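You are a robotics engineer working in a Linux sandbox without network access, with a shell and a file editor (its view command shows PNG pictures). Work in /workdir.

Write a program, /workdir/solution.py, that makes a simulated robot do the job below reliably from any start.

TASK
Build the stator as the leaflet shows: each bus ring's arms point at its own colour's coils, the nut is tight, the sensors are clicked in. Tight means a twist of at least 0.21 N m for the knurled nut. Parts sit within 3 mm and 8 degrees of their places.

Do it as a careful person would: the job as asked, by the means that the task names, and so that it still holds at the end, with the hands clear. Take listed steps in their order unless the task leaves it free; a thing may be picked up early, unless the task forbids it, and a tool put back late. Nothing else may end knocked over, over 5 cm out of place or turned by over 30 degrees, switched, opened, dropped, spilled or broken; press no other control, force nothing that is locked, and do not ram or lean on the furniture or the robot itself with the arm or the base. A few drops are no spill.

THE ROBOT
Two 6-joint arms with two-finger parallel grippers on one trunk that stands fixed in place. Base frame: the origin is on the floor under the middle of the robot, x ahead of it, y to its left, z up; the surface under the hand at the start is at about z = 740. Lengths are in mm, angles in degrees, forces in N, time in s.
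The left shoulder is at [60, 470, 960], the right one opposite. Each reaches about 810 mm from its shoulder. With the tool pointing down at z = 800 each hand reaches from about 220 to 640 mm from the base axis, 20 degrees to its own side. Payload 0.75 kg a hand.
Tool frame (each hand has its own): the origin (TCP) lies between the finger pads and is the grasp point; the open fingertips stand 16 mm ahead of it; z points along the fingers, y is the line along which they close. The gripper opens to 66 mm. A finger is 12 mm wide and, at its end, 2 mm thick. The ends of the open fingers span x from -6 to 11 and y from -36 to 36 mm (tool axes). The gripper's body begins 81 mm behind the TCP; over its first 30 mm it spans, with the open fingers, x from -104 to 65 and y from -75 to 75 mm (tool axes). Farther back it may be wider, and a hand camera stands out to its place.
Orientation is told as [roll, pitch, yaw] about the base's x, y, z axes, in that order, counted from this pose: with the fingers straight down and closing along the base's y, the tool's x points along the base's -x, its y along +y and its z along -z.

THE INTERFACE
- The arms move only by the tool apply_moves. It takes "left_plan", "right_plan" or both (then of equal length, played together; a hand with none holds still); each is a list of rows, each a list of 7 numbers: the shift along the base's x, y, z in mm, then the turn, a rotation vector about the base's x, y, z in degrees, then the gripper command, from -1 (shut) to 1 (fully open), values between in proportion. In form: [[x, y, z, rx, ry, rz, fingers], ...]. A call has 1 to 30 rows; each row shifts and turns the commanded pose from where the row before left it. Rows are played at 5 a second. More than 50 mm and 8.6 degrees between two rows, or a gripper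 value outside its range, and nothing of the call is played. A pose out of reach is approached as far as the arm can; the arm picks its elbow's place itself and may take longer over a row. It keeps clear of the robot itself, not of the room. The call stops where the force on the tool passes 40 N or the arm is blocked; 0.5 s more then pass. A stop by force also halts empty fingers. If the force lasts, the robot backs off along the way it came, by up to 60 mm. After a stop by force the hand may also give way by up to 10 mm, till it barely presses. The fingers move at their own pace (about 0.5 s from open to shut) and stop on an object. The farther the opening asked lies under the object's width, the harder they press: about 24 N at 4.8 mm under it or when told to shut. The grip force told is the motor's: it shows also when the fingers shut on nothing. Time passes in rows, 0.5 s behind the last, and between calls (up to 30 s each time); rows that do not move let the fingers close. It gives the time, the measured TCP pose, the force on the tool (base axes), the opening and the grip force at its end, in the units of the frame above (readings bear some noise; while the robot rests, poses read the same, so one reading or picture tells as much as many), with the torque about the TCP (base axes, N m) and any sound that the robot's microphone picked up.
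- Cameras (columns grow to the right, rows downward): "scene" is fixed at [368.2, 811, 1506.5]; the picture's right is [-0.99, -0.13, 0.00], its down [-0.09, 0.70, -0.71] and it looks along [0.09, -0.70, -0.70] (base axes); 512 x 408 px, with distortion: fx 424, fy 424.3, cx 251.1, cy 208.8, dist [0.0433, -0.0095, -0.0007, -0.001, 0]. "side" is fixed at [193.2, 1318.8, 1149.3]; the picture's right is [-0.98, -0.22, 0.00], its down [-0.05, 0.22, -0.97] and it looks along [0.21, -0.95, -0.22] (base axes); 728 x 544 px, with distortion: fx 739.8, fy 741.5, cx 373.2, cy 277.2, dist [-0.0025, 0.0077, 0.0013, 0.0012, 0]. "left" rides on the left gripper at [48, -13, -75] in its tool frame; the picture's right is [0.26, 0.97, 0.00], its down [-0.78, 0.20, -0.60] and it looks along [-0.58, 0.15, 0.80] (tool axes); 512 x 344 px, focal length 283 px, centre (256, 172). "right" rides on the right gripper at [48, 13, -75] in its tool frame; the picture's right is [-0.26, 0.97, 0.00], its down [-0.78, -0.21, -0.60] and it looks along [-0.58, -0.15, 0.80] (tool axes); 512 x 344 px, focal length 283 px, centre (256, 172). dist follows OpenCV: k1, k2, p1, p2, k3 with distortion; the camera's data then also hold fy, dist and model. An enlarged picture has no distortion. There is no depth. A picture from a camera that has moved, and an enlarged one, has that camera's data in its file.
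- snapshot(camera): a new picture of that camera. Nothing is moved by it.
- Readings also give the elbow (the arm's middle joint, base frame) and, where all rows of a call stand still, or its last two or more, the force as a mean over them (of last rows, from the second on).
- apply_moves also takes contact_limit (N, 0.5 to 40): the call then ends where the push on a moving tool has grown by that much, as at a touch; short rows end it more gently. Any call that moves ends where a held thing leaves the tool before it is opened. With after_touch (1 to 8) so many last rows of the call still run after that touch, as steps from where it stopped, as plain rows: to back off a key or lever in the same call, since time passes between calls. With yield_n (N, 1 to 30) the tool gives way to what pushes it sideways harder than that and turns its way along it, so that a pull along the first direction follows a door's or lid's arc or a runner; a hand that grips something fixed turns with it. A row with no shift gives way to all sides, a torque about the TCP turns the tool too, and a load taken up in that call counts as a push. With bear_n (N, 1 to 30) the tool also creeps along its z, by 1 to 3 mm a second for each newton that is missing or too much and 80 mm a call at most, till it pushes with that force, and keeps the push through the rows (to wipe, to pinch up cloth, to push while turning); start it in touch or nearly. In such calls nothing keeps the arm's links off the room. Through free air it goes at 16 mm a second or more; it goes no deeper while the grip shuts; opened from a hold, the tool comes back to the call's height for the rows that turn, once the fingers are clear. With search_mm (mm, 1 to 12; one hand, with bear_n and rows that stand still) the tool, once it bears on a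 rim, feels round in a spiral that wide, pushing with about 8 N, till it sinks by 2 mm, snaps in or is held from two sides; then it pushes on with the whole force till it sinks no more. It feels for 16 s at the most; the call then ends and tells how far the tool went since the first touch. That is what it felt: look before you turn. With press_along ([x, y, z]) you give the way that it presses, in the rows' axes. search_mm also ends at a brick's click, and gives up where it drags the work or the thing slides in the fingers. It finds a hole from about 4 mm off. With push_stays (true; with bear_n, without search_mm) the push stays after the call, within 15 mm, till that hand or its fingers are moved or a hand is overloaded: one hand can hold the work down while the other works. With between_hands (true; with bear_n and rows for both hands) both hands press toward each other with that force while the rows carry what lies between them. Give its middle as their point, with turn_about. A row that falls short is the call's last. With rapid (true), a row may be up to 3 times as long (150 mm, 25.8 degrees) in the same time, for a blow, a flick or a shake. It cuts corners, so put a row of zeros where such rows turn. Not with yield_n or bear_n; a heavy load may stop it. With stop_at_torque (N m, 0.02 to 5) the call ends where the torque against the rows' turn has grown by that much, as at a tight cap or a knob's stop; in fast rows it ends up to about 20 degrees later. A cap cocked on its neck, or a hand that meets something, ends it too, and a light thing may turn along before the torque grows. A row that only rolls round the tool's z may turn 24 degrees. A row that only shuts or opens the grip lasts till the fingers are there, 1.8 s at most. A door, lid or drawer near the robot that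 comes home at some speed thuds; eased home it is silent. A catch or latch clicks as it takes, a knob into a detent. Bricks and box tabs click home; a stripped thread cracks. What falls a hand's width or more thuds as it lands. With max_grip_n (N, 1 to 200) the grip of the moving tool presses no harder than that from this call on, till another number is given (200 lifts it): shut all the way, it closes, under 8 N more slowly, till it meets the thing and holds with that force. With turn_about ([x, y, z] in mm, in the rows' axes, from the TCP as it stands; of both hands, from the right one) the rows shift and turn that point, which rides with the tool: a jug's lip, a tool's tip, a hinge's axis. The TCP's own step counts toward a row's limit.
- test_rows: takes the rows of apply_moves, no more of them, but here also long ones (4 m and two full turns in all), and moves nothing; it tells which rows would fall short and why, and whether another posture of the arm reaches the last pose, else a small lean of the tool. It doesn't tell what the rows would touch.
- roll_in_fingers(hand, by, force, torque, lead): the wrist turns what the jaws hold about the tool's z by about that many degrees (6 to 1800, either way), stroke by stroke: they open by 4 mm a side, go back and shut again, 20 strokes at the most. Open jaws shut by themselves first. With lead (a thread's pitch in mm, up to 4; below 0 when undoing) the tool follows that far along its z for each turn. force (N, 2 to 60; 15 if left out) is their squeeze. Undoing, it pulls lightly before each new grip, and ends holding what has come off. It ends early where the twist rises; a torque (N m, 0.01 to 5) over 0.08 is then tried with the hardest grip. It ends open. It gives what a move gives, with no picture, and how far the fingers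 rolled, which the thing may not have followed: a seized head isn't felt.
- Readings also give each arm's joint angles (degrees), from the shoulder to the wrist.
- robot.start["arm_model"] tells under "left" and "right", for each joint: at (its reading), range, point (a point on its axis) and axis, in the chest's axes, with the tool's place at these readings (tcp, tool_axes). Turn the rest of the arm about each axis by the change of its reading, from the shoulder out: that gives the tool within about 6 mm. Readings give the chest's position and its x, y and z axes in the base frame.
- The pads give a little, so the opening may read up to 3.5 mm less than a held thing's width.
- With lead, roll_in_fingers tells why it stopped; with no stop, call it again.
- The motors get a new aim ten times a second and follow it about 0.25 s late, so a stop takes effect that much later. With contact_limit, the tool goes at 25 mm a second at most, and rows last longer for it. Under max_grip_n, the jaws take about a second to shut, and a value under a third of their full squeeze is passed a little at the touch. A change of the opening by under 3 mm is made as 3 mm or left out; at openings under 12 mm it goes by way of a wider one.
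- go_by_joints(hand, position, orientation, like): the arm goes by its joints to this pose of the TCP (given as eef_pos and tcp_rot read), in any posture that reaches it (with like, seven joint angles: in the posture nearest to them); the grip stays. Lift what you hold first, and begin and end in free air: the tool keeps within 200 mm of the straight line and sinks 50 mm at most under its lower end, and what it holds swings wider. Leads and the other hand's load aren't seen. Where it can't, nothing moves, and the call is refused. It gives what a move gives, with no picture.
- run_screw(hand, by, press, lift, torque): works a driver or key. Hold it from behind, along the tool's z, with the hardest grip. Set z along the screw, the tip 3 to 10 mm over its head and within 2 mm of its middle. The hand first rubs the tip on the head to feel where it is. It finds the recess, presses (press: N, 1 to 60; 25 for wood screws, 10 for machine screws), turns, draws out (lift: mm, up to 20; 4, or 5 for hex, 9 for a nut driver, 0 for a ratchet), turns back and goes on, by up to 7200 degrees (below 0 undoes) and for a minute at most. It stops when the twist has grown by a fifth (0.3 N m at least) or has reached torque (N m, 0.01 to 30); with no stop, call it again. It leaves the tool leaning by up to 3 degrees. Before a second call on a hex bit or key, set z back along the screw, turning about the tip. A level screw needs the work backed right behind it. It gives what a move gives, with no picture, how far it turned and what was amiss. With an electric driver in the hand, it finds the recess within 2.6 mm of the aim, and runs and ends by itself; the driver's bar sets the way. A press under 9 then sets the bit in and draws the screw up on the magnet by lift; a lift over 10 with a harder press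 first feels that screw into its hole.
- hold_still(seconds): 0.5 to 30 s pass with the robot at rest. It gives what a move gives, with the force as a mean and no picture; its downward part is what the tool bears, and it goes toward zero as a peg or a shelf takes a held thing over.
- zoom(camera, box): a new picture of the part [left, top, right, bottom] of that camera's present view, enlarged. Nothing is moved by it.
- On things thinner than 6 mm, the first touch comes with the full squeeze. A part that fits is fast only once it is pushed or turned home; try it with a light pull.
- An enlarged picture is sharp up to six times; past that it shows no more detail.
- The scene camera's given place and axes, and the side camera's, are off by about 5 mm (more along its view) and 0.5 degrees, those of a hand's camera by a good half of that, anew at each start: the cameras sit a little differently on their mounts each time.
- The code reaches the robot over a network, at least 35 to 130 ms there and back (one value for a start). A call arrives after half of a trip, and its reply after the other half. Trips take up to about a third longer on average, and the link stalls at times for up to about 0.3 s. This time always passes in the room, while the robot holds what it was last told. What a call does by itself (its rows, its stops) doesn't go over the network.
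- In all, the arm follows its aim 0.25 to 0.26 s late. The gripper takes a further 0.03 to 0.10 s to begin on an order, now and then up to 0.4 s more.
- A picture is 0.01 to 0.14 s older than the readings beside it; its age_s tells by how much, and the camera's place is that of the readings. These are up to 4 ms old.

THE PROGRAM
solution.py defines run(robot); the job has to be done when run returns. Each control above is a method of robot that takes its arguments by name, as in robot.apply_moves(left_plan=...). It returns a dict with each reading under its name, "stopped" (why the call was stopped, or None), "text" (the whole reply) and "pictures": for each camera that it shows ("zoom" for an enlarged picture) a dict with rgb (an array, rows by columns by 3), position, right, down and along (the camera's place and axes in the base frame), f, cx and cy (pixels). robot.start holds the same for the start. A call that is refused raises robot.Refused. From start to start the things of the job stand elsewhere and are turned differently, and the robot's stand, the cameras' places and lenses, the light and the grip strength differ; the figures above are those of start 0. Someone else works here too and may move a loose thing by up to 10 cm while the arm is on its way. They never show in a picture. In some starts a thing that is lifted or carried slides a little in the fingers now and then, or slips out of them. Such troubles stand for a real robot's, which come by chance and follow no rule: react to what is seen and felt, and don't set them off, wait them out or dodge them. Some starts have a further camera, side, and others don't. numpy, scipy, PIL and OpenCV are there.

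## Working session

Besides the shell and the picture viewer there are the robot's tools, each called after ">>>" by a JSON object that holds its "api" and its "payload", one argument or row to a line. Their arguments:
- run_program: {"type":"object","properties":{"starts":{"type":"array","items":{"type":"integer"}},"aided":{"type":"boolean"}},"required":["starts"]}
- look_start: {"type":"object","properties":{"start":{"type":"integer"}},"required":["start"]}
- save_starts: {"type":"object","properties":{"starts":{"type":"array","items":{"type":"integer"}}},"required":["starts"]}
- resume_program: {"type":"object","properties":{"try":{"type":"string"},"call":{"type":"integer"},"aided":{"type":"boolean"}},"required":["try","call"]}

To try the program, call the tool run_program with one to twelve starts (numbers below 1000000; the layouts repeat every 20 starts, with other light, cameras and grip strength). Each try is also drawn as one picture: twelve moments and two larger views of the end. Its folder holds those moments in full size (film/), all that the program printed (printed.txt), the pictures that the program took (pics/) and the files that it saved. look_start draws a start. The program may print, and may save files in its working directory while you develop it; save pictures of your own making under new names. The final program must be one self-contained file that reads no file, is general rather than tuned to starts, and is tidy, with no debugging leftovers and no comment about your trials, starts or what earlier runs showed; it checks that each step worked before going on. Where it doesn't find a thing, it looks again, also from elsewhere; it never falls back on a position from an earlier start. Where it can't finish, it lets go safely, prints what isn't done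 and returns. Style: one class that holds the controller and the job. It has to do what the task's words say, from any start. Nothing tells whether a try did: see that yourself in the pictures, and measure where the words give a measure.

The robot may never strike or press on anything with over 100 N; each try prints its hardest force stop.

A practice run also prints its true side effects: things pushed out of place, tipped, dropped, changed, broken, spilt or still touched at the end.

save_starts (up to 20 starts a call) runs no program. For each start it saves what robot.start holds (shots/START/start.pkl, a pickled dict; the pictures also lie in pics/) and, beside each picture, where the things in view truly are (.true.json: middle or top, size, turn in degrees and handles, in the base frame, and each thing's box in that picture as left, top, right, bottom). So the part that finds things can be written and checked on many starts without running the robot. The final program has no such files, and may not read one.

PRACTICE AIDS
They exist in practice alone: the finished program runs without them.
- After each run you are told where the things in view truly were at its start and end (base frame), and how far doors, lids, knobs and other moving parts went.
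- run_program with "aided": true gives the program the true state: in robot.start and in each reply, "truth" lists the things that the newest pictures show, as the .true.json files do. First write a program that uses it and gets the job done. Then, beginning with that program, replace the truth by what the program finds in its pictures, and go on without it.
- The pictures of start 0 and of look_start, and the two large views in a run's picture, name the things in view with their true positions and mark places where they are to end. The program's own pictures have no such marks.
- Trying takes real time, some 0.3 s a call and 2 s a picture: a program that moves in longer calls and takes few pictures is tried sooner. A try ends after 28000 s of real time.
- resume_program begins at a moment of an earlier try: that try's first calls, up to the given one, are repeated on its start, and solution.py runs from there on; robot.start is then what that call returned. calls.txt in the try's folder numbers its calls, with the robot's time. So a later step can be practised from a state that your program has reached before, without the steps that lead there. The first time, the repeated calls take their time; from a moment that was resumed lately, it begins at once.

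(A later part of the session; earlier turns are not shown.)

>>> {"api": "run_program", "payload": {
  "starts": [133,137,148,153,157,135,147,129,130,131,132,134]
}}

```text
start 133: the program ran to its end; ended at 1294 s after 726 calls; force stops 0; side effects: none; picture: runs/038_start133/film.png
truly, at the start (base frame, mm): stator back iron middle [465.0, 240.0, 789.0], turned -88.0 degrees; red coil middle [467.0, 380.0, 752.0], turned -167.0 degrees; red coil middle [502.0, 6.0, 752.0], turned -20.0 degrees; yellow coil middle [396.0, 387.0, 752.0], turned 0.0 degrees; yellow coil middle [418.0, 3.0, 752.0], turned -56.0 degrees; blue coil middle [448.0, 593.0, 752.0], turned 30.0 degrees; blue coil middle [313.0, 3.0, 752.0], turned 113.0 degrees; red coil middle [374.0, 461.0, 752.0], turned 144.0 degrees; red coil middle [487.0, -64.0, 752.0], turned -90.0 degrees; yellow coil middle [481.0, 474.0, 752.0], turned -159.0 degrees; yellow coil middle [339.0, 79.0, 752.0], turned -126.0 degrees; blue coil middle [325.0, 572.0, 752.0], turned 67.0 degrees; blue coil middle [460.0, 99.0, 752.0], turned -129.0 degrees; red bus ring middle [577.0, 509.0, 744.0], turned -39.0 degrees; yellow bus ring middle [587.0, 687.0, 744.0], turned 167.0 degrees; blue bus ring middle [585.0, 384.0, 744.0], turned -88.0 degrees
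truly, at the end (base frame, mm): stator back iron middle [465.0, 240.0, 789.0], turned -88.0 degrees; red coil middle [421.0, 256.0, 766.0], turned 76.0 degrees; red coil middle [545.0, 226.0, 766.0], turned -103.0 degrees; yellow coil middle [497.0, 303.0, 766.0], turned -13.0 degrees; yellow coil middle [467.0, 180.0, 766.0], turned 167.0 degrees; blue coil middle [436.0, 285.0, 766.0], turned 47.0 degrees; blue coil middle [464.0, 302.0, 766.0], turned 17.0 degrees; red coil middle [421.0, 223.0, 766.0], turned 106.0 degrees; red coil middle [543.0, 260.0, 766.0], turned -73.0 degrees; yellow coil middle [439.0, 195.0, 766.0], turned 137.0 degrees; yellow coil middle [526.0, 287.0, 766.0], turned -43.0 degrees; blue coil middle [528.0, 197.0, 766.0], turned -133.0 degrees; blue coil middle [501.0, 180.0, 766.0], turned -164.0 degrees; red bus ring middle [483.0, 241.0, 787.0], turned 90.0 degrees; yellow bus ring middle [483.0, 241.0, 796.0], turned -31.0 degrees; blue bus ring middle [483.0, 241.0, 805.0], turned -152.0 degrees
1092.5   TROUBLE there is no way to take the sensor
1176.7   TROUBLE there is no way to take the sensor
1187.8   TROUBLE there is no way to take the sensor
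The stator is built.
END seated 20 pics 127 cpu 314

start 137: the program ran to its end; ended at 1304 s after 799 calls; force stops 0; side effects: none; picture: runs/038_start137/film.png
truly, at the start (base frame, mm): stator back iron middle [462.0, 235.0, 789.0], turned -93.0 degrees; red coil middle [443.0, 404.0, 752.0], turned -72.0 degrees; red coil middle [457.0, 0.0, 752.0], turned 76.0 degrees; yellow coil middle [301.0, 374.0, 752.0], turned 133.0 degrees; yellow coil middle [303.0, -4.0, 752.0], turned -79.0 degrees; blue coil middle [464.0, 671.0, 752.0], turned 146.0 degrees; blue coil middle [433.0, -170.0, 752.0], turned 56.0 degrees; red coil middle [324.0, 487.0, 752.0], turned -139.0 degrees; red coil middle [433.0, -71.0, 752.0], turned -116.0 degrees; yellow coil middle [474.0, 498.0, 752.0], turned 80.0 degrees; yellow coil middle [386.0, 62.0, 752.0], turned -109.0 degrees; blue coil middle [435.0, 565.0, 752.0], turned -6.0 degrees; blue coil middle [511.0, 69.0, 752.0], turned 106.0 degrees; red bus ring middle [584.0, 489.0, 744.0], turned 65.0 degrees; yellow bus ring middle [610.0, 623.0, 744.0], turned 134.0 degrees; blue bus ring middle [595.0, 385.0, 744.0], turned 93.0 degrees
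truly, at the end (base frame, mm): stator back iron middle [462.0, 235.0, 789.0], turned -93.0 degrees; red coil middle [540.0, 215.0, 766.0], turned -108.0 degrees; red coil middle [417.0, 221.0, 766.0], turned 102.0 degrees; yellow coil middle [433.0, 192.0, 766.0], turned 132.0 degrees; yellow coil middle [460.0, 173.0, 766.0], turned 162.0 degrees; blue coil middle [522.0, 187.0, 766.0], turned -138.0 degrees; blue coil middle [437.0, 281.0, 766.0], turned 42.0 degrees; red coil middle [420.0, 253.0, 766.0], turned 72.0 degrees; red coil middle [541.0, 248.0, 766.0], turned -78.0 degrees; yellow coil middle [499.0, 294.0, 766.0], turned -17.0 degrees; yellow coil middle [527.0, 276.0, 766.0], turned -48.0 degrees; blue coil middle [493.0, 172.0, 766.0], turned -167.0 degrees; blue coil middle [467.0, 296.0, 766.0], turned 12.0 degrees; red bus ring middle [480.0, 234.0, 787.0], turned 85.0 degrees; yellow bus ring middle [480.0, 234.0, 796.0], turned -35.0 degrees; blue bus ring middle [480.0, 234.0, 805.0], turned 23.0 degrees
 129.3   TROUBLE stopped in row 13 (left hand): the held thing left the tool; the commanded pose is now the me
 429.6   TROUBLE stopped in row 8 (left hand): the held thing left the tool; the commanded pose is now the mea
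 448.0   TROUBLE stopped in row 1 (left hand): the held thing left the tool; the commanded pose is now the mea
The stator is built.
END seated 20 pics 123 cpu 279

start 148: the program ran to its end; ended at 1238 s after 803 calls; force stops 0; side effects: none; picture: runs/038_start148/film.png
truly, at the start (base frame, mm): stator back iron middle [491.0, 46.0, 789.0], turned -89.0 degrees; red coil middle [461.0, 202.0, 752.0], turned -112.0 degrees; red coil middle [497.0, -184.0, 752.0], turned 72.0 degrees; yellow coil middle [334.0, 115.0, 752.0], turned 138.0 degrees; yellow coil middle [400.0, -248.0, 752.0], turned 36.0 degrees; blue coil middle [455.0, 406.0, 752.0], turned 65.0 degrees; blue coil middle [306.0, -344.0, 752.0], turned -30.0 degrees; red coil middle [381.0, 246.0, 752.0], turned 151.0 degrees; red coil middle [327.0, -199.0, 752.0], turned -101.0 degrees; yellow coil middle [431.0, 323.0, 752.0], turned 111.0 degrees; yellow coil middle [302.0, 17.0, 752.0], turned -126.0 degrees; blue coil middle [349.0, 460.0, 752.0], turned -86.0 degrees; blue coil middle [519.0, -97.0, 752.0], turned 97.0 degrees; red bus ring middle [610.0, 322.0, 744.0], turned -72.0 degrees; yellow bus ring middle [600.0, 493.0, 744.0], turned 140.0 degrees; blue bus ring middle [595.0, 196.0, 744.0], turned -79.0 degrees
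truly, at the end (base frame, mm): stator back iron middle [425.0, 114.0, 789.0], turned -85.0 degrees; red coil middle [380.0, 126.0, 766.0], turned 81.0 degrees; red coil middle [383.0, 94.0, 766.0], turned 110.0 degrees; yellow coil middle [483.0, 164.0, 766.0], turned -40.0 degrees; yellow coil middle [402.0, 67.0, 766.0], turned 140.0 degrees; blue coil middle [394.0, 156.0, 766.0], turned 51.0 degrees; blue coil middle [491.0, 75.0, 766.0], turned -130.0 degrees; red coil middle [501.0, 138.0, 766.0], turned -70.0 degrees; red coil middle [505.0, 105.0, 766.0], turned -99.0 degrees; yellow coil middle [432.0, 52.0, 766.0], turned 170.0 degrees; yellow coil middle [453.0, 178.0, 766.0], turned -9.0 degrees; blue coil middle [421.0, 175.0, 766.0], turned 20.0 degrees; blue coil middle [465.0, 56.0, 766.0], turned -159.0 degrees; red bus ring middle [442.0, 116.0, 787.0], turned 94.0 degrees; yellow bus ring middle [443.0, 115.0, 796.0], turned -27.0 degrees; blue bus ring middle [442.0, 115.0, 805.0], turned -149.0 degrees
 179.3   TROUBLE stopped in row 9 (left hand): the held thing left the tool; the commanded pose is now the mea
The stator is built.
END seated 20 pics 118 cpu 193

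start 153: the program ran to its end; ended at 1778 s after 957 calls; force stops 0; side effects: none; picture: runs/038_start153/film.png
truly, at the start (base frame, mm): stator back iron middle [465.0, 240.0, 789.0], turned -88.0 degrees; red coil middle [467.0, 380.0, 752.0], turned -167.0 degrees; red coil middle [502.0, 6.0, 752.0], turned -20.0 degrees; yellow coil middle [396.0, 387.0, 752.0], turned 0.0 degrees; yellow coil middle [418.0, 3.0, 752.0], turned -56.0 degrees; blue coil middle [448.0, 593.0, 752.0], turned 30.0 degrees; blue coil middle [313.0, 3.0, 752.0], turned 113.0 degrees; red coil middle [374.0, 461.0, 752.0], turned 144.0 degrees; red coil middle [487.0, -64.0, 752.0], turned -90.0 degrees; yellow coil middle [481.0, 474.0, 752.0], turned -159.0 degrees; yellow coil middle [339.0, 79.0, 752.0], turned -126.0 degrees; blue coil middle [325.0, 572.0, 752.0], turned 67.0 degrees; blue coil middle [460.0, 99.0, 752.0], turned -129.0 degrees; red bus ring middle [577.0, 509.0, 744.0], turned -39.0 degrees; yellow bus ring middle [587.0, 687.0, 744.0], turned 167.0 degrees; blue bus ring middle [585.0, 384.0, 744.0], turned -88.0 degrees
truly, at the end (base frame, mm): stator back iron middle [465.0, 240.0, 789.0], turned -88.0 degrees; red coil middle [421.0, 255.0, 766.0], turned 77.0 degrees; red coil middle [544.0, 226.0, 766.0], turned -103.0 degrees; yellow coil middle [526.0, 287.0, 766.0], turned -43.0 degrees; yellow coil middle [468.0, 180.0, 766.0], turned 167.0 degrees; blue coil middle [436.0, 285.0, 766.0], turned 47.0 degrees; blue coil middle [465.0, 302.0, 766.0], turned 17.0 degrees; red coil middle [421.0, 223.0, 766.0], turned 107.0 degrees; red coil middle [543.0, 259.0, 766.0], turned -73.0 degrees; yellow coil middle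 [439.0, 195.0, 766.0], turned 137.0 degrees; yellow coil middle [497.0, 302.0, 766.0], turned -13.0 degrees; blue coil middle [528.0, 197.0, 766.0], turned -133.0 degrees; blue coil middle [500.0, 180.0, 766.0], turned -164.0 degrees; red bus ring middle [483.0, 241.0, 787.0], turned 89.0 degrees; yellow bus ring middle [483.0, 241.0, 796.0], turned -31.0 degrees; blue bus ring middle [483.0, 241.0, 805.0], turned -152.0 degrees
1340.2   TROUBLE no sensor is found
1495.7   TROUBLE no sensor is found
1593.3   TROUBLE no sensor is found
1669.6   TROUBLE no sensor is found
The stator is built.
END seated 20 pics 218 cpu 455

start 157: the program ran to its end; ended at 1173 s after 719 calls; force stops 0; side effects: none; picture: runs/038_start157/film.png
truly, at the start (base frame, mm): stator back iron middle [462.0, 235.0, 789.0], turned -93.0 degrees; red coil middle [443.0, 404.0, 752.0], turned -72.0 degrees; red coil middle [457.0, 0.0, 752.0], turned 76.0 degrees; yellow coil middle [301.0, 374.0, 752.0], turned 133.0 degrees; yellow coil middle [303.0, -4.0, 752.0], turned -79.0 degrees; blue coil middle [464.0, 671.0, 752.0], turned 146.0 degrees; blue coil middle [433.0, -170.0, 752.0], turned 56.0 degrees; red coil middle [324.0, 487.0, 752.0], turned -139.0 degrees; red coil middle [433.0, -71.0, 752.0], turned -116.0 degrees; yellow coil middle [474.0, 498.0, 752.0], turned 80.0 degrees; yellow coil middle [386.0, 62.0, 752.0], turned -109.0 degrees; blue coil middle [435.0, 565.0, 752.0], turned -6.0 degrees; blue coil middle [511.0, 69.0, 752.0], turned 106.0 degrees; red bus ring middle [584.0, 489.0, 744.0], turned 65.0 degrees; yellow bus ring middle [610.0, 623.0, 744.0], turned 134.0 degrees; blue bus ring middle [595.0, 385.0, 744.0], turned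 93.0 degrees
truly, at the end (base frame, mm): stator back iron middle [462.0, 235.0, 789.0], turned -93.0 degrees; red coil middle [419.0, 254.0, 766.0], turned 72.0 degrees; red coil middle [540.0, 215.0, 766.0], turned -107.0 degrees; yellow coil middle [433.0, 192.0, 766.0], turned 132.0 degrees; yellow coil middle [499.0, 294.0, 766.0], turned -18.0 degrees; blue coil middle [522.0, 187.0, 766.0], turned -138.0 degrees; blue coil middle [437.0, 281.0, 766.0], turned 42.0 degrees; red coil middle [417.0, 221.0, 766.0], turned 102.0 degrees; red coil middle [541.0, 248.0, 766.0], turned -78.0 degrees; yellow coil middle [460.0, 174.0, 766.0], turned 162.0 degrees; yellow coil middle [526.0, 277.0, 766.0], turned -48.0 degrees; blue coil middle [493.0, 172.0, 766.0], turned -168.0 degrees; blue coil middle [467.0, 296.0, 766.0], turned 13.0 degrees; red bus ring middle [480.0, 234.0, 787.0], turned 85.0 degrees; yellow bus ring middle [480.0, 234.0, 796.0], turned -36.0 degrees; blue bus ring middle [480.0, 234.0, 805.0], turned 24.0 degrees
 983.6   TROUBLE the sensor is not seen on its seat
The stator is built.
END seated 20 pics 114 cpu 253

start 135: the program ran to its end; ended at 1085 s after 692 calls; force stops 0; side effects: none; picture: runs/038_start135/film.png
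truly, at the start (base frame, mm): stator back iron middle [436.0, 145.0, 789.0], turned -93.0 degrees; red coil middle [445.0, 290.0, 752.0], turned -87.0 degrees; red coil middle [577.0, -63.0, 752.0], turned 100.0 degrees; yellow coil middle [335.0, 294.0, 752.0], turned -71.0 degrees; yellow coil middle [394.0, -91.0, 752.0], turned -71.0 degrees; blue coil middle [445.0, 473.0, 752.0], turned 8.0 degrees; blue coil middle [315.0, -179.0, 752.0], turned -73.0 degrees; red coil middle [323.0, 411.0, 752.0], turned -113.0 degrees; red coil middle [400.0, -220.0, 752.0], turned -115.0 degrees; yellow coil middle [443.0, 358.0, 752.0], turned 116.0 degrees; yellow coil middle [342.0, 0.0, 752.0], turned 173.0 degrees; blue coil middle [382.0, 567.0, 752.0], turned 135.0 degrees; blue coil middle [497.0, -2.0, 752.0], turned -177.0 degrees; red bus ring middle [550.0, 455.0, 744.0], turned -78.0 degrees; yellow bus ring middle [514.0, 600.0, 744.0], turned 12.0 degrees; blue bus ring middle [588.0, 302.0, 744.0], turned -100.0 degrees
truly, at the end (base frame, mm): stator back iron middle [436.0, 145.0, 789.0], turned -93.0 degrees; red coil middle [393.0, 164.0, 766.0], turned 73.0 degrees; red coil middle [514.0, 126.0, 766.0], turned -108.0 degrees; yellow coil middle [434.0, 84.0, 766.0], turned 163.0 degrees; yellow coil middle [407.0, 102.0, 766.0], turned 133.0 degrees; blue coil middle [496.0, 98.0, 766.0], turned -138.0 degrees; blue coil middle [411.0, 191.0, 766.0], turned 42.0 degrees; red coil middle [391.0, 130.0, 766.0], turned 103.0 degrees; red coil middle [515.0, 158.0, 766.0], turned -77.0 degrees; yellow coil middle [500.0, 187.0, 766.0], turned -48.0 degrees; yellow coil middle [472.0, 205.0, 766.0], turned -18.0 degrees; blue coil middle [467.0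, 82.0, 766.0], turned -168.0 degrees; blue coil middle [440.0, 206.0, 766.0], turned 13.0 degrees; red bus ring middle [454.0, 144.0, 787.0], turned 86.0 degrees; yellow bus ring middle [454.0, 144.0, 796.0], turned 145.0 degrees; blue bus ring middle [454.0, 144.0, 805.0], turned -156.0 degrees
The stator is built.
END seated 20 pics 99 cpu 146

start 147: the program ran to its end; ended at 1276 s after 784 calls; force stops 0; side effects: none; picture: runs/038_start147/film.png
truly, at the start (base frame, mm): stator back iron middle [466.0, 78.0, 789.0], turned -89.0 degrees; red coil middle [442.0, 226.0, 752.0], turned 43.0 degrees; red coil middle [552.0, -143.0, 752.0], turned -144.0 degrees; yellow coil middle [353.0, 228.0, 752.0], turned -101.0 degrees; yellow coil middle [308.0, -100.0, 752.0], turned -82.0 degrees; blue coil middle [510.0, 440.0, 752.0], turned -58.0 degrees; blue coil middle [355.0, -250.0, 752.0], turned 50.0 degrees; red coil middle [336.0, 380.0, 752.0], turned -178.0 degrees; red coil middle [433.0, -162.0, 752.0], turned -50.0 degrees; yellow coil middle [435.0, 316.0, 752.0], turned 126.0 degrees; yellow coil middle [297.0, 11.0, 752.0], turned 67.0 degrees; blue coil middle [422.0, 516.0, 752.0], turned 94.0 degrees; blue coil middle [464.0, -67.0, 752.0], turned -144.0 degrees; red bus ring middle [607.0, 347.0, 744.0], turned -111.0 degrees; yellow bus ring middle [552.0, 540.0, 744.0], turned 90.0 degrees; blue bus ring middle [560.0, 240.0, 744.0], turned 57.0 degrees
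truly, at the end (base frame, mm): stator back iron middle [371.0, 112.0, 789.0], turned -88.0 degrees; red coil middle [327.0, 127.0, 766.0], turned 77.0 degrees; red coil middle [449.0, 131.0, 766.0], turned -73.0 degrees; yellow coil middle [345.0, 67.0, 766.0], turned 137.0 degrees; yellow coil middle [432.0, 159.0, 766.0], turned -43.0 degrees; blue coil middle [407.0, 51.0, 766.0], turned -163.0 degrees; blue coil middle [343.0, 156.0, 766.0], turned 47.0 degrees; red coil middle [328.0, 94.0, 766.0], turned 107.0 degrees; red coil middle [450.0, 99.0, 766.0], turned -103.0 degrees; yellow coil middle [374.0, 51.0, 766.0], turned 167.0 degrees; yellow coil middle [403.0, 174.0, 766.0], turned -13.0 degrees; blue coil middle [435.0, 69.0, 766.0], turned -133.0 degrees; blue coil middle [370.0, 174.0, 766.0], turned 17.0 degrees; red bus ring middle [389.0, 112.0, 787.0], turned -90.0 degrees; yellow bus ring middle [389.0, 113.0, 796.0], turned -31.0 degrees; blue bus ring middle [389.0, 113.0, 805.0], turned 28.0 degrees
The stator is built.
END seated 20 pics 118 cpu 239

start 129: the program ran to its end; ended at 1202 s after 731 calls; force stops 0; side effects: none; picture: runs/038_start129/film.png
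truly, at the start (base frame, mm): stator back iron middle [511.0, 166.0, 789.0], turned -91.0 degrees; red coil middle [456.0, 305.0, 752.0], turned -71.0 degrees; red coil middle [449.0, -106.0, 752.0], turned 104.0 degrees; yellow coil middle [307.0, 273.0, 752.0], turned -100.0 degrees; yellow coil middle [317.0, -72.0, 752.0], turned -124.0 degrees; blue coil middle [536.0, 584.0, 752.0], turned 23.0 degrees; blue coil middle [340.0, -160.0, 752.0], turned 58.0 degrees; red coil middle [327.0, 367.0, 752.0], turned 174.0 degrees; red coil middle [487.0, -196.0, 752.0], turned -10.0 degrees; yellow coil middle [469.0, 433.0, 752.0], turned -97.0 degrees; yellow coil middle [393.0, -4.0, 752.0], turned -113.0 degrees; blue coil middle [400.0, 458.0, 752.0], turned 101.0 degrees; blue coil middle [533.0, -3.0, 752.0], turned 142.0 degrees; red bus ring middle [720.0, 348.0, 744.0], turned 67.0 degrees; yellow bus ring middle [584.0, 411.0, 744.0], turned -142.0 degrees; blue bus ring middle [568.0, 310.0, 744.0], turned -87.0 degrees
truly, at the end (base frame, mm): stator back iron middle [418.0, 151.0, 789.0], turned -93.0 degrees; red coil middle [376.0, 171.0, 766.0], turned 72.0 degrees; red coil middle [496.0, 131.0, 766.0], turned -108.0 degrees; yellow coil middle [416.0, 91.0, 766.0], turned 162.0 degrees; yellow coil middle [456.0, 211.0, 766.0], turned -18.0 degrees; blue coil middle [478.0, 103.0, 766.0], turned -138.0 degrees; blue coil middle [394.0, 198.0, 766.0], turned 42.0 degrees; red coil middle [374.0, 138.0, 766.0], turned 101.0 degrees; red coil middle [498.0, 163.0, 766.0], turned -78.0 degrees; yellow coil middle [483.0, 192.0, 766.0], turned -48.0 degrees; yellow coil middle [389.0, 108.0, 766.0], turned 132.0 degrees; blue coil middle [448.0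, 88.0, 766.0], turned -168.0 degrees; blue coil middle [424.0, 212.0, 766.0], turned 12.0 degrees; red bus ring middle [436.0, 150.0, 787.0], turned 84.0 degrees; yellow bus ring middle [436.0, 150.0, 796.0], turned -36.0 degrees; blue bus ring middle [436.0, 150.0, 805.0], turned -157.0 degrees
The stator is built.
END seated 20 pics 112 cpu 210

start 130: the program ran to its end; ended at 1160 s after 725 calls; force stops 0; side effects: none; picture: runs/038_start130/film.png
truly, at the start (base frame, mm): stator back iron middle [516.0, 144.0, 789.0], turned -85.0 degrees; red coil middle [471.0, 318.0, 752.0], turned -75.0 degrees; red coil middle [469.0, -101.0, 752.0], turned -57.0 degrees; yellow coil middle [389.0, 304.0, 752.0], turned -92.0 degrees; yellow coil middle [295.0, -77.0, 752.0], turned -103.0 degrees; blue coil middle [360.0, 594.0, 752.0], turned 1.0 degrees; blue coil middle [359.0, -196.0, 752.0], turned -17.0 degrees; red coil middle [315.0, 412.0, 752.0], turned 177.0 degrees; red coil middle [489.0, -239.0, 752.0], turned -78.0 degrees; yellow coil middle [381.0, 407.0, 752.0], turned -95.0 degrees; yellow coil middle [296.0, 84.0, 752.0], turned -102.0 degrees; blue coil middle [447.0, 500.0, 752.0], turned -110.0 degrees; blue coil middle [393.0, -36.0, 752.0], turned -45.0 degrees; red bus ring middle [586.0, 440.0, 744.0], turned -75.0 degrees; yellow bus ring middle [631.0, 538.0, 744.0], turned -100.0 degrees; blue bus ring middle [582.0, 338.0, 744.0], turned -86.0 degrees
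truly, at the end (base frame, mm): stator back iron middle [429.0, 168.0, 789.0], turned -85.0 degrees; red coil middle [384.0, 181.0, 766.0], turned 81.0 degrees; red coil middle [509.0, 159.0, 766.0], turned -100.0 degrees; yellow coil middle [436.0, 108.0, 766.0], turned 170.0 degrees; yellow coil middle [458.0, 232.0, 766.0], turned -10.0 degrees; blue coil middle [496.0, 129.0, 766.0], turned -130.0 degrees; blue coil middle [398.0, 211.0, 766.0], turned 50.0 degrees; red coil middle [387.0, 148.0, 766.0], turned 110.0 degrees; red coil middle [506.0, 192.0, 766.0], turned -70.0 degrees; yellow coil middle [487.0, 219.0, 766.0], turned -40.0 degrees; yellow coil middle [406.0, 121.0, 766.0], turned 140.0 degrees; blue coil middle [469.0, 110.0, 766.0], turned -160.0 degrees; blue coil middle [425.0, 230.0, 766.0], turned 20.0 degrees; red bus ring middle [447.0, 170.0, 787.0], turned 94.0 degrees; yellow bus ring middle [447.0, 170.0, 796.0], turned -27.0 degrees; blue bus ring middle [447.0, 170.0, 805.0], turned -149.0 degrees
 120.9   TROUBLE stopped in row 9 (left hand): the held thing left the tool; the commanded pose is now the mea
The stator is built.
END seated 20 pics 108 cpu 188

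start 131: the program ran to its end; ended at 1283 s after 791 calls; force stops 0; side effects: none; picture: runs/038_start131/film.png
truly, at the start (base frame, mm): stator back iron middle [515.0, 48.0, 789.0], turned -87.0 degrees; red coil middle [474.0, 188.0, 752.0], turned 23.0 degrees; red coil middle [482.0, -175.0, 752.0], turned 126.0 degrees; yellow coil middle [363.0, 198.0, 752.0], turned -74.0 degrees; yellow coil middle [318.0, -70.0, 752.0], turned -179.0 degrees; blue coil middle [448.0, 508.0, 752.0], turned -7.0 degrees; blue coil middle [342.0, -343.0, 752.0], turned -148.0 degrees; red coil middle [307.0, 293.0, 752.0], turned -109.0 degrees; red coil middle [432.0, -268.0, 752.0], turned -61.0 degrees; yellow coil middle [453.0, 268.0, 752.0], turned 97.0 degrees; yellow coil middle [369.0, -149.0, 752.0], turned -59.0 degrees; blue coil middle [425.0, 399.0, 752.0], turned 80.0 degrees; blue coil middle [461.0, -94.0, 752.0], turned 144.0 degrees; red bus ring middle [556.0, 310.0, 744.0], turned -67.0 degrees; yellow bus ring middle [662.0, 417.0, 744.0], turned -110.0 degrees; blue bus ring middle [592.0, 208.0, 744.0], turned 106.0 degrees
truly, at the end (base frame, mm): stator back iron middle [410.0, 148.0, 789.0], turned -81.0 degrees; red coil middle [490.0, 144.0, 766.0], turned -96.0 degrees; red coil middle [485.0, 176.0, 766.0], turned -66.0 degrees; yellow coil middle [420.0, 87.0, 766.0], turned 174.0 degrees; yellow coil middle [434.0, 213.0, 766.0], turned -6.0 degrees; blue coil middle [453.0, 92.0, 766.0], turned -156.0 degrees; blue coil middle [376.0, 187.0, 766.0], turned 54.0 degrees; red coil middle [364.0, 157.0, 766.0], turned 84.0 degrees; red coil middle [369.0, 125.0, 766.0], turned 114.0 degrees; yellow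 coil middle [464.0, 202.0, 766.0], turned -36.0 degrees; yellow coil middle [390.0, 99.0, 766.0], turned 144.0 degrees; blue coil middle [479.0, 113.0, 766.0], turned -126.0 degrees; blue coil middle [401.0, 208.0, 766.0], turned 24.0 degrees; red bus ring middle [427.0, 150.0, 787.0], turned 97.0 degrees; yellow bus ring middle [427.0, 150.0, 796.0], turned -24.0 degrees; blue bus ring middle [427.0, 150.0, 805.0], turned -145.0 degrees
The stator is built.
END seated 20 pics 113 cpu 186

start 132: the program ran to its end; ended at 1216 s after 739 calls; force stops 1, the hardest at 40 N; side effects: none; picture: runs/038_start132/film.png
truly, at the start (base frame, mm): stator back iron middle [480.0, 40.0, 789.0], turned -90.0 degrees; red coil middle [471.0, 189.0, 752.0], turned -163.0 degrees; red coil middle [490.0, -213.0, 752.0], turned 97.0 degrees; yellow coil middle [297.0, 156.0, 752.0], turned -74.0 degrees; yellow coil middle [343.0, -165.0, 752.0], turned -83.0 degrees; blue coil middle [457.0, 395.0, 752.0], turned 75.0 degrees; blue coil middle [352.0, -317.0, 752.0], turned 35.0 degrees; red coil middle [337.0, 268.0, 752.0], turned -69.0 degrees; red coil middle [471.0, -297.0, 752.0], turned 150.0 degrees; yellow coil middle [517.0, 329.0, 752.0], turned 95.0 degrees; yellow coil middle [307.0, 21.0, 752.0], turned 21.0 degrees; blue coil middle [454.0, 489.0, 752.0], turned -117.0 degrees; blue coil middle [488.0, -113.0, 752.0], turned 101.0 degrees; red bus ring middle [614.0, 312.0, 744.0], turned 177.0 degrees; yellow bus ring middle [576.0, 456.0, 744.0], turned 106.0 degrees; blue bus ring middle [581.0, 182.0, 744.0], turned -89.0 degrees
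truly, at the end (base frame, mm): stator back iron middle [419.0, 108.0, 789.0], turned -86.0 degrees; red coil middle [374.0, 121.0, 766.0], turned 79.0 degrees; red coil middle [496.0, 130.0, 766.0], turned -71.0 degrees; yellow coil middle [395.0, 62.0, 766.0], turned 139.0 degrees; yellow coil middle [478.0, 156.0, 766.0], turned -41.0 degrees; blue coil middle [416.0, 169.0, 766.0], turned 19.0 degrees; blue coil middle [484.0, 67.0, 766.0], turned -131.0 degrees; red coil middle [499.0, 97.0, 766.0], turned -101.0 degrees; red coil middle [377.0, 88.0, 766.0], turned 109.0 degrees; yellow coil middle [424.0, 47.0, 766.0], turned 169.0 degrees; yellow coil middle [449.0, 171.0, 766.0], turned -11.0 degrees; blue coil middle [457.0, 49.0, 766.0], turned -161.0 degrees; blue coil middle [388.0, 150.0, 766.0], turned 49.0 degrees; red bus ring middle [436.0, 109.0, 787.0], turned -88.0 degrees; yellow bus ring middle [437.0, 109.0, 796.0], turned -29.0 degrees; blue bus ring middle [437.0, 109.0, 805.0], turned 30.0 degrees
 149.1   TROUBLE stopped in row 24 (left hand): the force on the tool passed its limit at 40 N (the readings a
The stator is built.
END seated 20 pics 108 cpu 162

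start 134: the program ran to its end; ended at 1561 s after 895 calls; force stops 1, the hardest at 40 N; side effects: none; picture: runs/038_start134/film.png
truly, at the start (base frame, mm): stator back iron middle [557.0, 52.0, 789.0], turned -95.0 degrees; red coil middle [477.0, 203.0, 752.0], turned -74.0 degrees; red coil middle [556.0, -103.0, 752.0], turned 106.0 degrees; yellow coil middle [324.0, 113.0, 752.0], turned -122.0 degrees; yellow coil middle [396.0, -179.0, 752.0], turned 178.0 degrees; blue coil middle [478.0, 380.0, 752.0], turned -86.0 degrees; blue coil middle [412.0, -277.0, 752.0], turned 95.0 degrees; red coil middle [297.0, 287.0, 752.0], turned 86.0 degrees; red coil middle [501.0, -199.0, 752.0], turned 78.0 degrees; yellow coil middle [419.0, 282.0, 752.0], turned 95.0 degrees; yellow coil middle [364.0, -4.0, 752.0], turned 72.0 degrees; blue coil middle [409.0, 439.0, 752.0], turned -1.0 degrees; blue coil middle [484.0, -128.0, 752.0], turned 133.0 degrees; red bus ring middle [635.0, 286.0, 744.0], turned -97.0 degrees; yellow bus ring middle [627.0, 421.0, 744.0], turned -13.0 degrees; blue bus ring middle [568.0, 210.0, 744.0], turned -87.0 degrees
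truly, at the end (base frame, mm): stator back iron middle [441.0, 178.0, 789.0], turned -84.0 degrees; red coil middle [400.0, 157.0, 766.0], turned 111.0 degrees; red coil middle [522.0, 169.0, 766.0], turned -99.0 degrees; yellow coil middle [469.0, 242.0, 766.0], turned -9.0 degrees; yellow coil middle [419.0, 131.0, 766.0], turned 141.0 degrees; blue coil middle [481.0, 120.0, 766.0], turned -159.0 degrees; blue coil middle [410.0, 220.0, 766.0], turned 51.0 degrees; red coil middle [396.0, 190.0, 766.0], turned 81.0 degrees; red coil middle [519.0, 202.0, 766.0], turned -69.0 degrees; yellow coil middle [449.0, 117.0, 766.0], turned 171.0 degrees; yellow coil middle [499.0, 228.0, 766.0], turned -39.0 degrees; blue coil middle [509.0, 139.0, 766.0], turned -130.0 degrees; blue coil middle [437.0, 239.0, 766.0], turned 21.0 degrees; red bus ring middle [459.0, 179.0, 787.0], turned -86.0 degrees; yellow bus ring middle [459.0, 179.0, 796.0], turned 153.0 degrees; blue bus ring middle [459.0, 179.0, 805.0], turned -148.0 degrees
 124.5   TROUBLE stopped in row 14 (left hand): the held thing left the tool; the commanded pose is now the me
 195.3   TROUBLE stopped in row 27 (left hand): the force on the tool passed its limit at 40 N (the readings a
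 419.5   TROUBLE stopped in row 7 (left hand): the held thing left the tool; the commanded pose is now the mea
 718.8   TROUBLE stopped in row 8 (left hand): the held thing left the tool; the commanded pose is now the mea
The stator is built.
END seated 20 pics 136 cpu 265
```

```bash
cd /workdir; awk '/HOP sensor/{f=1} f' runs/038_start133/out.txt | grep -v "press\|pocket\|aligned\| call \|stator#" | cut -c1-185 | head -70
```

```text
 825.8 HOP sensor#24 [245. 111. 747.] left cost 4.29 grasp 271 33.9 47.9 tilt 20 -> (array([400., 117., 747.]), 'up 0.0')
 840.9     sight 82 sensor#24 0.29 62 [ 4.3  0.4 -4.5  0.1 -8.9 -0.3] 28
 840.9   view 82 left tip [258.3 128.7 786. ] seen 1 missing []
 840.9     discover 82 [242. 128.] sensor dark -0.03 sensor dark 0.13 tumbled [242. 106. 774.] up [ 0.1  0.  -1. ]
 847.2   view 83 left tip [244.7 285.4 940.2] seen 1 missing [('sensor', None)]
 851.1   view 84 left tip [483.5 716.8 939.6] seen 0 missing [('sensor', None)]
 856.6   view 85 left tip [300.2 230.3 936.9] seen 1 missing [('sensor', None)]
 860.1   view 86 left tip [465.5 578.7 940.3] seen 0 missing [('sensor', None)]
 864.9   view 87 left tip [228.9 176.7 938.6] seen 1 missing [('sensor', None)]
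 872.8     discover 88 [ 549. -182.] sensor dark 0.36 sensor dark 0.42 tumbled [ 535. -173.  775.] up [ 0.3 -0.2 -0.9]
 872.8   view 88 right tip [306.2 -46.4 939.5] seen 4 missing []
 880.0     discover 89 [ 547. -188.] sensor dark 0.43
 880.0     discover 89 [560. -49.] sensor dark 0.54
 880.0   view 89 right tip [ 537.9 -179.6  819.6] seen 5 missing []
 880.0     discover 89 [ 537. -178.] sensor dark 0.42 sensor dark 0.46 tumbled [ 532. -177.  747.] up [ 0.9 -0.4  0.2]
 880.0 HOP sensor#8 [ 636. -114.  745.] right cost 2.19 grasp 55 15.8 29.8 tilt 50 -> (array([460.,  60., 740.]), 'up 1.0')
 910.9     sight 90 sensor#26 0.27 78 [-4.  -4.2 -4.8 -1.1  0.5 -0.7] 85
 910.9   view 90 right tip [ 579.1 -105.9  775.2] seen 1 missing []
 914.8     shut right sensor#8 15.8 14.8 [ 0.8  0.9 -0.1 -0.1  0.3  0.4]
 922.5     grip 91 sensor#8 0.94 42 [ 0.1  0.   0.1  0.  -0.8 -0.1]
 922.5   view 91 right tip [461.7  60.5 786.8] seen 2 missing []
 925.3     down sensor#8 1 [-0.6  0.5  0.2  0.  -0.1  0.1]
 928.2 HOP sensor#8 [460.  61. 740.] left cost 0.00 grasp 5 15.8 29.8 tilt 0 -> ('seat', array([112., -40.,  13.]))
 939.8   view 92 left tip [458.2  58.8 809. ] seen 2 missing []
 944.3     shut left sensor#8 15.8 14.9 [ 0.8 -0.5  1.2  0.1 -0.2 -0.1]
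 952.0     grip 93 sensor#8 0.91 49 [-0.3 -0.   0.3  0.1 -1.4 -1.6]
 952.0   view 93 left tip [370.1 275.8 801.2] seen 2 missing []
 955.3   EXTRA {'heard': 'snap'}
 958.2   view 94 left tip [369.1 276.2 811.2] seen 1 missing [('sensor', None)]
 958.2     seated 94 sensor#8 0.93 65 [-0.   0.1  0.3  0.1  0.4  0.6] 0.76
 958.2 HOP sensor#26 [ 532. -178.  745.] right cost 4.45 grasp 71 33.9 47.9 tilt 2 -> (array([ 488., -195.,  745.]), 'up 0.0')
 988.2     sight 95 sensor#26 0.44 89 [-1.5  0.2  0.1 -2.2  0.1  0.8] 7
 988.2   view 95 right tip [ 548.  -183.6  787. ] seen 1 missing []
 988.2     discover 95 [ 548. -182.] sensor dark 0.38 sensor dark 0.47 tumbled [ 534. -181.  748.] up [ 0.2 -0.9  0.2]
 988.2     sight 95 sensor#28 0.54 103 [ 0.3  0.4 -0.1 -0.3  0.1 -2.2] 0
 988.2 HOP sensor#27 [578. -52. 749.] right cost 5.18 grasp 67 33.9 47.9 tilt 40 -> (array([497., -40., 745.]), 'up 0.0')
1004.9     sight 96 sensor#27 0.60 87 [ 2.2  2.5 -0.1 -0.2  0.  -0.5] 22
1004.9   view 96 right tip [560.4 -79.5 783.4] seen 2 missing []
1004.9     discover 96 [561. -52.] sensor dark 0.38 sensor dark 0.21 tumbled [571. -74. 760.] up [ 0.1 -1.   0.1]
1012.2     shut right sensor#27 33.9 33.1 [-0.8  0.7 -1.2  0.   0.2  0.1]
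1014.8     grip 97 sensor#27 0.87 81 [-0.2 -0.6  0.1  0.3 -3.6  0.5]
1014.8     discover 97 [536. -71.] sensor dark 0.34
1014.8   view 97 right tip [476.6 -37.7 771.3] seen 2 missing []
1018.3     down sensor#27 1 [-1.1 -0.3 -0.5 -0.  -0.  -0. ]
1021.2 HOP sensor#27 [496. -40. 745.] right cost 2.02 grasp 52 15.8 29.8 tilt 30 -> (array([440.,  40., 740.]), 'up 1.0')
1037.5     sight 98 sensor#27 0.67 85 [ 2.1  2.6 -0.2 -2.2 -1.8 -0.1] 14
1037.5   view 98 right tip [448.2 -39.6 784.9] seen 1 missing []
1037.5     discover 98 [480. -42.] sensor dark 0.66
1042.9     shut right sensor#27 15.8 14.8 [ 2.  -1.6 -1.1  0.3  0.   0.5]
1049.7     grip 99 sensor#27 0.64 55 [ 0.3  0.1  0.8 -0.1 -2.5 -1.1]
1049.7   view 99 right tip [439.4  38.6 788.4] seen 4 missing []
1052.0     down sensor#27 1 [ 0.8 -0.4  1.3 -0.2 -0.1 -0.1]
1055.0 HOP sensor#27 [441.  40. 740.] left cost 0.00 grasp 5 15.8 29.8 tilt 0 -> ('seat', array([112.,   0.,  13.]))
1063.0   view 100 left tip [440.6  38.6 807.3] seen 2 missing []
1067.3     shut left sensor#27 15.8 14.9 [-1.1 -1.5 -3.3  0.6 -0.2  0. ]
1074.2     grip 101 sensor#27 0.83 61 [ 0.1  0.1  0.8  0.3 -0.4 -1.2]
1074.2   view 101 left tip [366.7 237.3 803.6] seen 2 missing []
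1077.7   EXTRA {'heard': 'snap'}
1080.6   view 102 left tip [367.4 236.9 815. ] seen 1 missing [('sensor', None)]
1080.6     seated 102 sensor#27 0.90 69 [0.1 0.3 0.2 0.4 0.3 0.3] 0.76
1080.6 HOP sensor#28 [ 533. -183.  741.] left cost inf grasp 0 15.8 29.8 tilt 96 -> ('seat', array([112.,  40.,  13.]))
1092.5   view 103 right tip [ 549.8 -188.8  800.4] seen 1 missing [('sensor', None)]
1092.5     discover 103 [ 550. -187.] sensor dark 0.24 sensor dark 0.30 tumbled [ 532. -178.  748.] up [ 0.9 -0.4  0. ]
1092.5   TROUBLE there is no way to take the sensor
1104.1     discover 104 [ 551. -183.] sensor dark 0.36
1104.1   view 104 right tip [ 407.2 -121.2  942.9] seen 1 missing [('sensor', None)]
1108.1     discover 105 [ 550. -186.] sensor dark 0.33
1108.1   view 105 right tip [ 422.7 -260.2  939. ] seen 1 missing [('sensor', None)]
1111.1     discover 106 [ 550. -187.] sensor dark 0.35
1111.1   view 106 right tip [ 423.2 -260.5  939.3] seen 1 missing [('sensor', None)]
```

```bash
cd /workdir; awk '/HOP sensor/{f=1} f' runs/038_start153/out.txt | grep "HOP\|TROUBLE\|shut\|sensor dark 0.[5-9]\|sight.*sensor" | cut -c1-165 | head -70; echo; grep -B14 -A14 "not seen on its seat" runs/038_start157/out.txt | cut -c1-150
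```

```text
 825.2 HOP sensor#9 [ 638. -115.  745.] right cost 2.20 grasp 55 15.8 29.8 tilt 50 -> (array([460.,  60., 740.]), 'up 1.0')
 850.0     shut right sensor#9 15.8 14.8 [-0.   0.7 -0.1 -0.4 -0.   0.4]
 864.8 HOP sensor#9 [460.  60. 740.] left cost 0.00 grasp 5 15.8 29.8 tilt 0 -> ('seat', array([112., -40.,  13.]))
 881.3     shut left sensor#9 15.8 14.8 [-0.4 -0.  -1.   0.  -0.1 -0.3]
 900.4     discover 88 [571. -51.] sensor dark 0.76
 965.0 HOP sensor#28 [ 237. -245.  745.] right cost 4.14 grasp 73 33.9 47.9 tilt 20 -> (array([ 305., -268.,  745.]), 'up 0.0')
 976.6     sight 98 sensor#28 0.25 72 [-1.8  2.4 -6.   3.   0.1  0.3] 13
 999.9     discover 102 [578. -54.] sensor dark 0.63
1017.0     discover 104 [565. -50.] sensor dark 0.70
1017.0     discover 104 [565. -58.] sensor dark 0.71
1017.0 HOP sensor#32 [580. -56. 749.] right cost 7.89 grasp 506 33.9 41.9 tilt 50 -> (array([ 497., -100.,  745.]), 'up 0.0')
1028.7     sight 105 sensor#32 0.53 89 [ 1.3 -0.4  2.6  0.6 -1.1 -0.1] 11
1084.2 HOP sensor#33 [ 534. -177.  749.] right cost 4.45 grasp 71 33.9 47.9 tilt 2 -> (array([ 488., -195.,  745.]), 'up 0.0')
1103.1     sight 116 sensor#33 0.56 116 [-0.1 -4.  -1.1 -8.7  0.9  1.3] 15
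1103.1     discover 116 [ 550. -183.] sensor dark 0.30 sensor dark 0.50 tumbled [ 533. -182.  753.] up [ 0.3 -1.  -0. ]
1111.2     shut right sensor#33 33.9 33.0 [ 1.7  1.3 -1.8 -0.2  0.2  0.1]
1122.8 HOP sensor#33 [ 488. -195.  745.] right cost 2.10 grasp 52 15.8 29.8 tilt 30 -> (array([360., -20., 740.]), 'up 1.0')
1139.0     sight 118 sensor#33 0.55 91 [ 0.9  1.5 -0.1 -0.8 -1.9 -0.4] 15
1139.0     discover 118 [ 478. -181.] sensor dark 0.56 sensor dark 0.58 tumbled [ 487. -195.  745.] up [1.  0.  0.1]
1139.0     sight 118 sensor#34 0.65 92 [ 0.4  0.1  0.1  0.  -0.  -0.8] 0
1188.4 HOP sensor#34 [ 487. -196.  749.] right cost 1.80 grasp 8 15.8 29.8 tilt 45 -> (array([320., -40., 740.]), 'up 1.0')
1209.5     shut right sensor#34 15.8 14.8 [-0.5 -0.9 -1.4 -0.1 -0.4  0. ]
1220.7 HOP sensor#34 [321. -39. 740.] left cost 0.00 grasp 5 15.8 29.8 tilt 0 -> ('seat', array([112.,   0.,  13.]))
1232.9     shut left sensor#34 15.8 14.8 [ 1.2  0.1  1.8 -0.   0.2  0.1]
1340.2   TROUBLE no sensor is found
1495.7   TROUBLE no sensor is found
1593.3   TROUBLE no sensor is found
1669.6   TROUBLE no sensor is found
1677.0 HOP sensor#42 [582. -55. 749.] right cost 5.21 grasp 67 33.9 47.9 tilt 40 -> (array([497., -60., 745.]), 'up 0.0')
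1689.3     sight 212 sensor#42 0.58 95 [ 0.9  0.4  3.8 -2.7 -0.7  0.1] 8
1696.4     shut right sensor#42 33.9 33.0 [-0.1  0.3 -0.5 -0.1 -0.2 -0. ]
1705.4 HOP sensor#42 [498. -61. 745.] right cost 2.04 grasp 52 15.8 29.8 tilt 30 -> (array([440.,  40., 740.]), 'up 1.0')
1719.0     sight 214 sensor#42 0.60 103 [ 0.7 -0.7  0.6 -1.5 -1.4 -0.3] 8
1719.0     discover 214 [481. -60.] sensor dark 0.60 sensor dark 0.55 tumbled [498. -60. 745.] up [1.  0.  0.1]
1726.0     shut right sensor#42 15.8 14.8 [-0.3 -1.5 -0.5  0.2  0.2 -0. ]
1738.4 HOP sensor#42 [441.  43. 740.] left cost 0.00 grasp 5 15.8 29.8 tilt 0 -> ('seat', array([112.,  40.,  13.]))
1751.0     shut left sensor#42 15.8 14.8 [-0.4 -1.7 -4.2  0.1 -0.  -0.2]

 972.5   view 97 left tip [368.6 247.1 796.4] seen 2 missing []
 974.8     aligned sensor#14 [-0.2 -1.  -0.3  0.1  0.   0.1]
 975.7     press 21.0 5 0 -3.7 [-0.2  0.3 -3.7  0.2  0.2  0.1] [0.6, -1.1, 3.2]
 976.9     press 10.8 3 0.0 -0.7 [-2.5 -0.5 -0.7  0.2  0.7 -0.3] [-1.7, -0.3, 7.6]
 977.9     press 10.8 8 0.0 -1.7 [-3.1 -0.4 -1.7  0.2  0.5 -0.5] [4.1, -4.0, 1.0]
 978.8     press 10.8 13 0.0 -1.7 [-3.  -0.5 -1.7  0.3  0.3 -0.7] [-5.9, 1.6, 6.0]
 979.8     press 10.8 18 0.0 -2.5 [-1.7 -0.8 -2.5  0.2 -0.1 -0.8] [1.0, -0.8, 9.0]
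 980.7     press 10.8 22 0.0 -3.7 [-1.4 -0.6 -3.7  0.1 -0.5 -0.9] [-4.5, 0.6, 7.2]
 983.6     sight 98 stator#7 0.65 786 [ 0.5 -0.3 -0.1 -0.   0.1 -0. ] 3
 983.6     discover 98 [325. 245.] sensor dark 0.72
 983.6     sight 98 sensor#28 0.77 73 [ 0.   0.  -0.1  0.  -1.2  0.2] 6
 983.6   view 98 left tip [363.4 247.  807.7] seen 2 missing []
 983.6     seated 98 sensor#14 0.26 51 [ 0.7 -0.   6.2  0.   0.8  0. ] 0.05
 983.6     discover 98 [367. 247.] sensor None 0.00 sensor dark 0.32 tumbled [365. 244. 795.] up [-0.1  0.1 -1. ]
 983.6   TROUBLE the sensor is not seen on its seat
 992.1     discover 99 [237. 259.] holder dark 0.46
 992.1     pocket 99 -36 0.89 {'dark': 1.0}
 992.1     pocket 99 0 1.00 {'dark': 1.0}
 992.1     pocket 99 36 1.00 {'dark': 1.0}
 992.1   view 99 left tip [284.6 339.3 939. ] seen 3 missing []
 992.1 call 611
 992.1 HOP sensor#28 [335. 249. 745.] left cost 3.13 grasp 60 15.8 29.8 tilt 0 -> (array([320., 157., 745.]), 'up 0.0')
1005.5     sight 100 sensor#28 0.76 90 [ 0.3  0.1  0.   0.4 -1.  -0.2] 5
1005.5   view 100 left tip [309.3 242.8 786.5] seen 2 missing []
1008.9     shut left sensor#28 15.8 14.7 [-0.6 -0.9 -0.2  0.1 -0.1  0. ]
1013.1     grip 101 sensor#28 0.94 59 [ 4.8 -0.5 -1.  -0.4 -4.1  1. ]
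1013.1   view 101 left tip [318.4 131.1 766.9] seen 1 missing []
1015.5     down sensor#28 1 [-0.4  0.7 -0.9  0.1 -0.1  0.3]
1016.5     down sensor#28 5 [ 0.4 -0.5  3.1 -0.1 -0.2  0. ]
```

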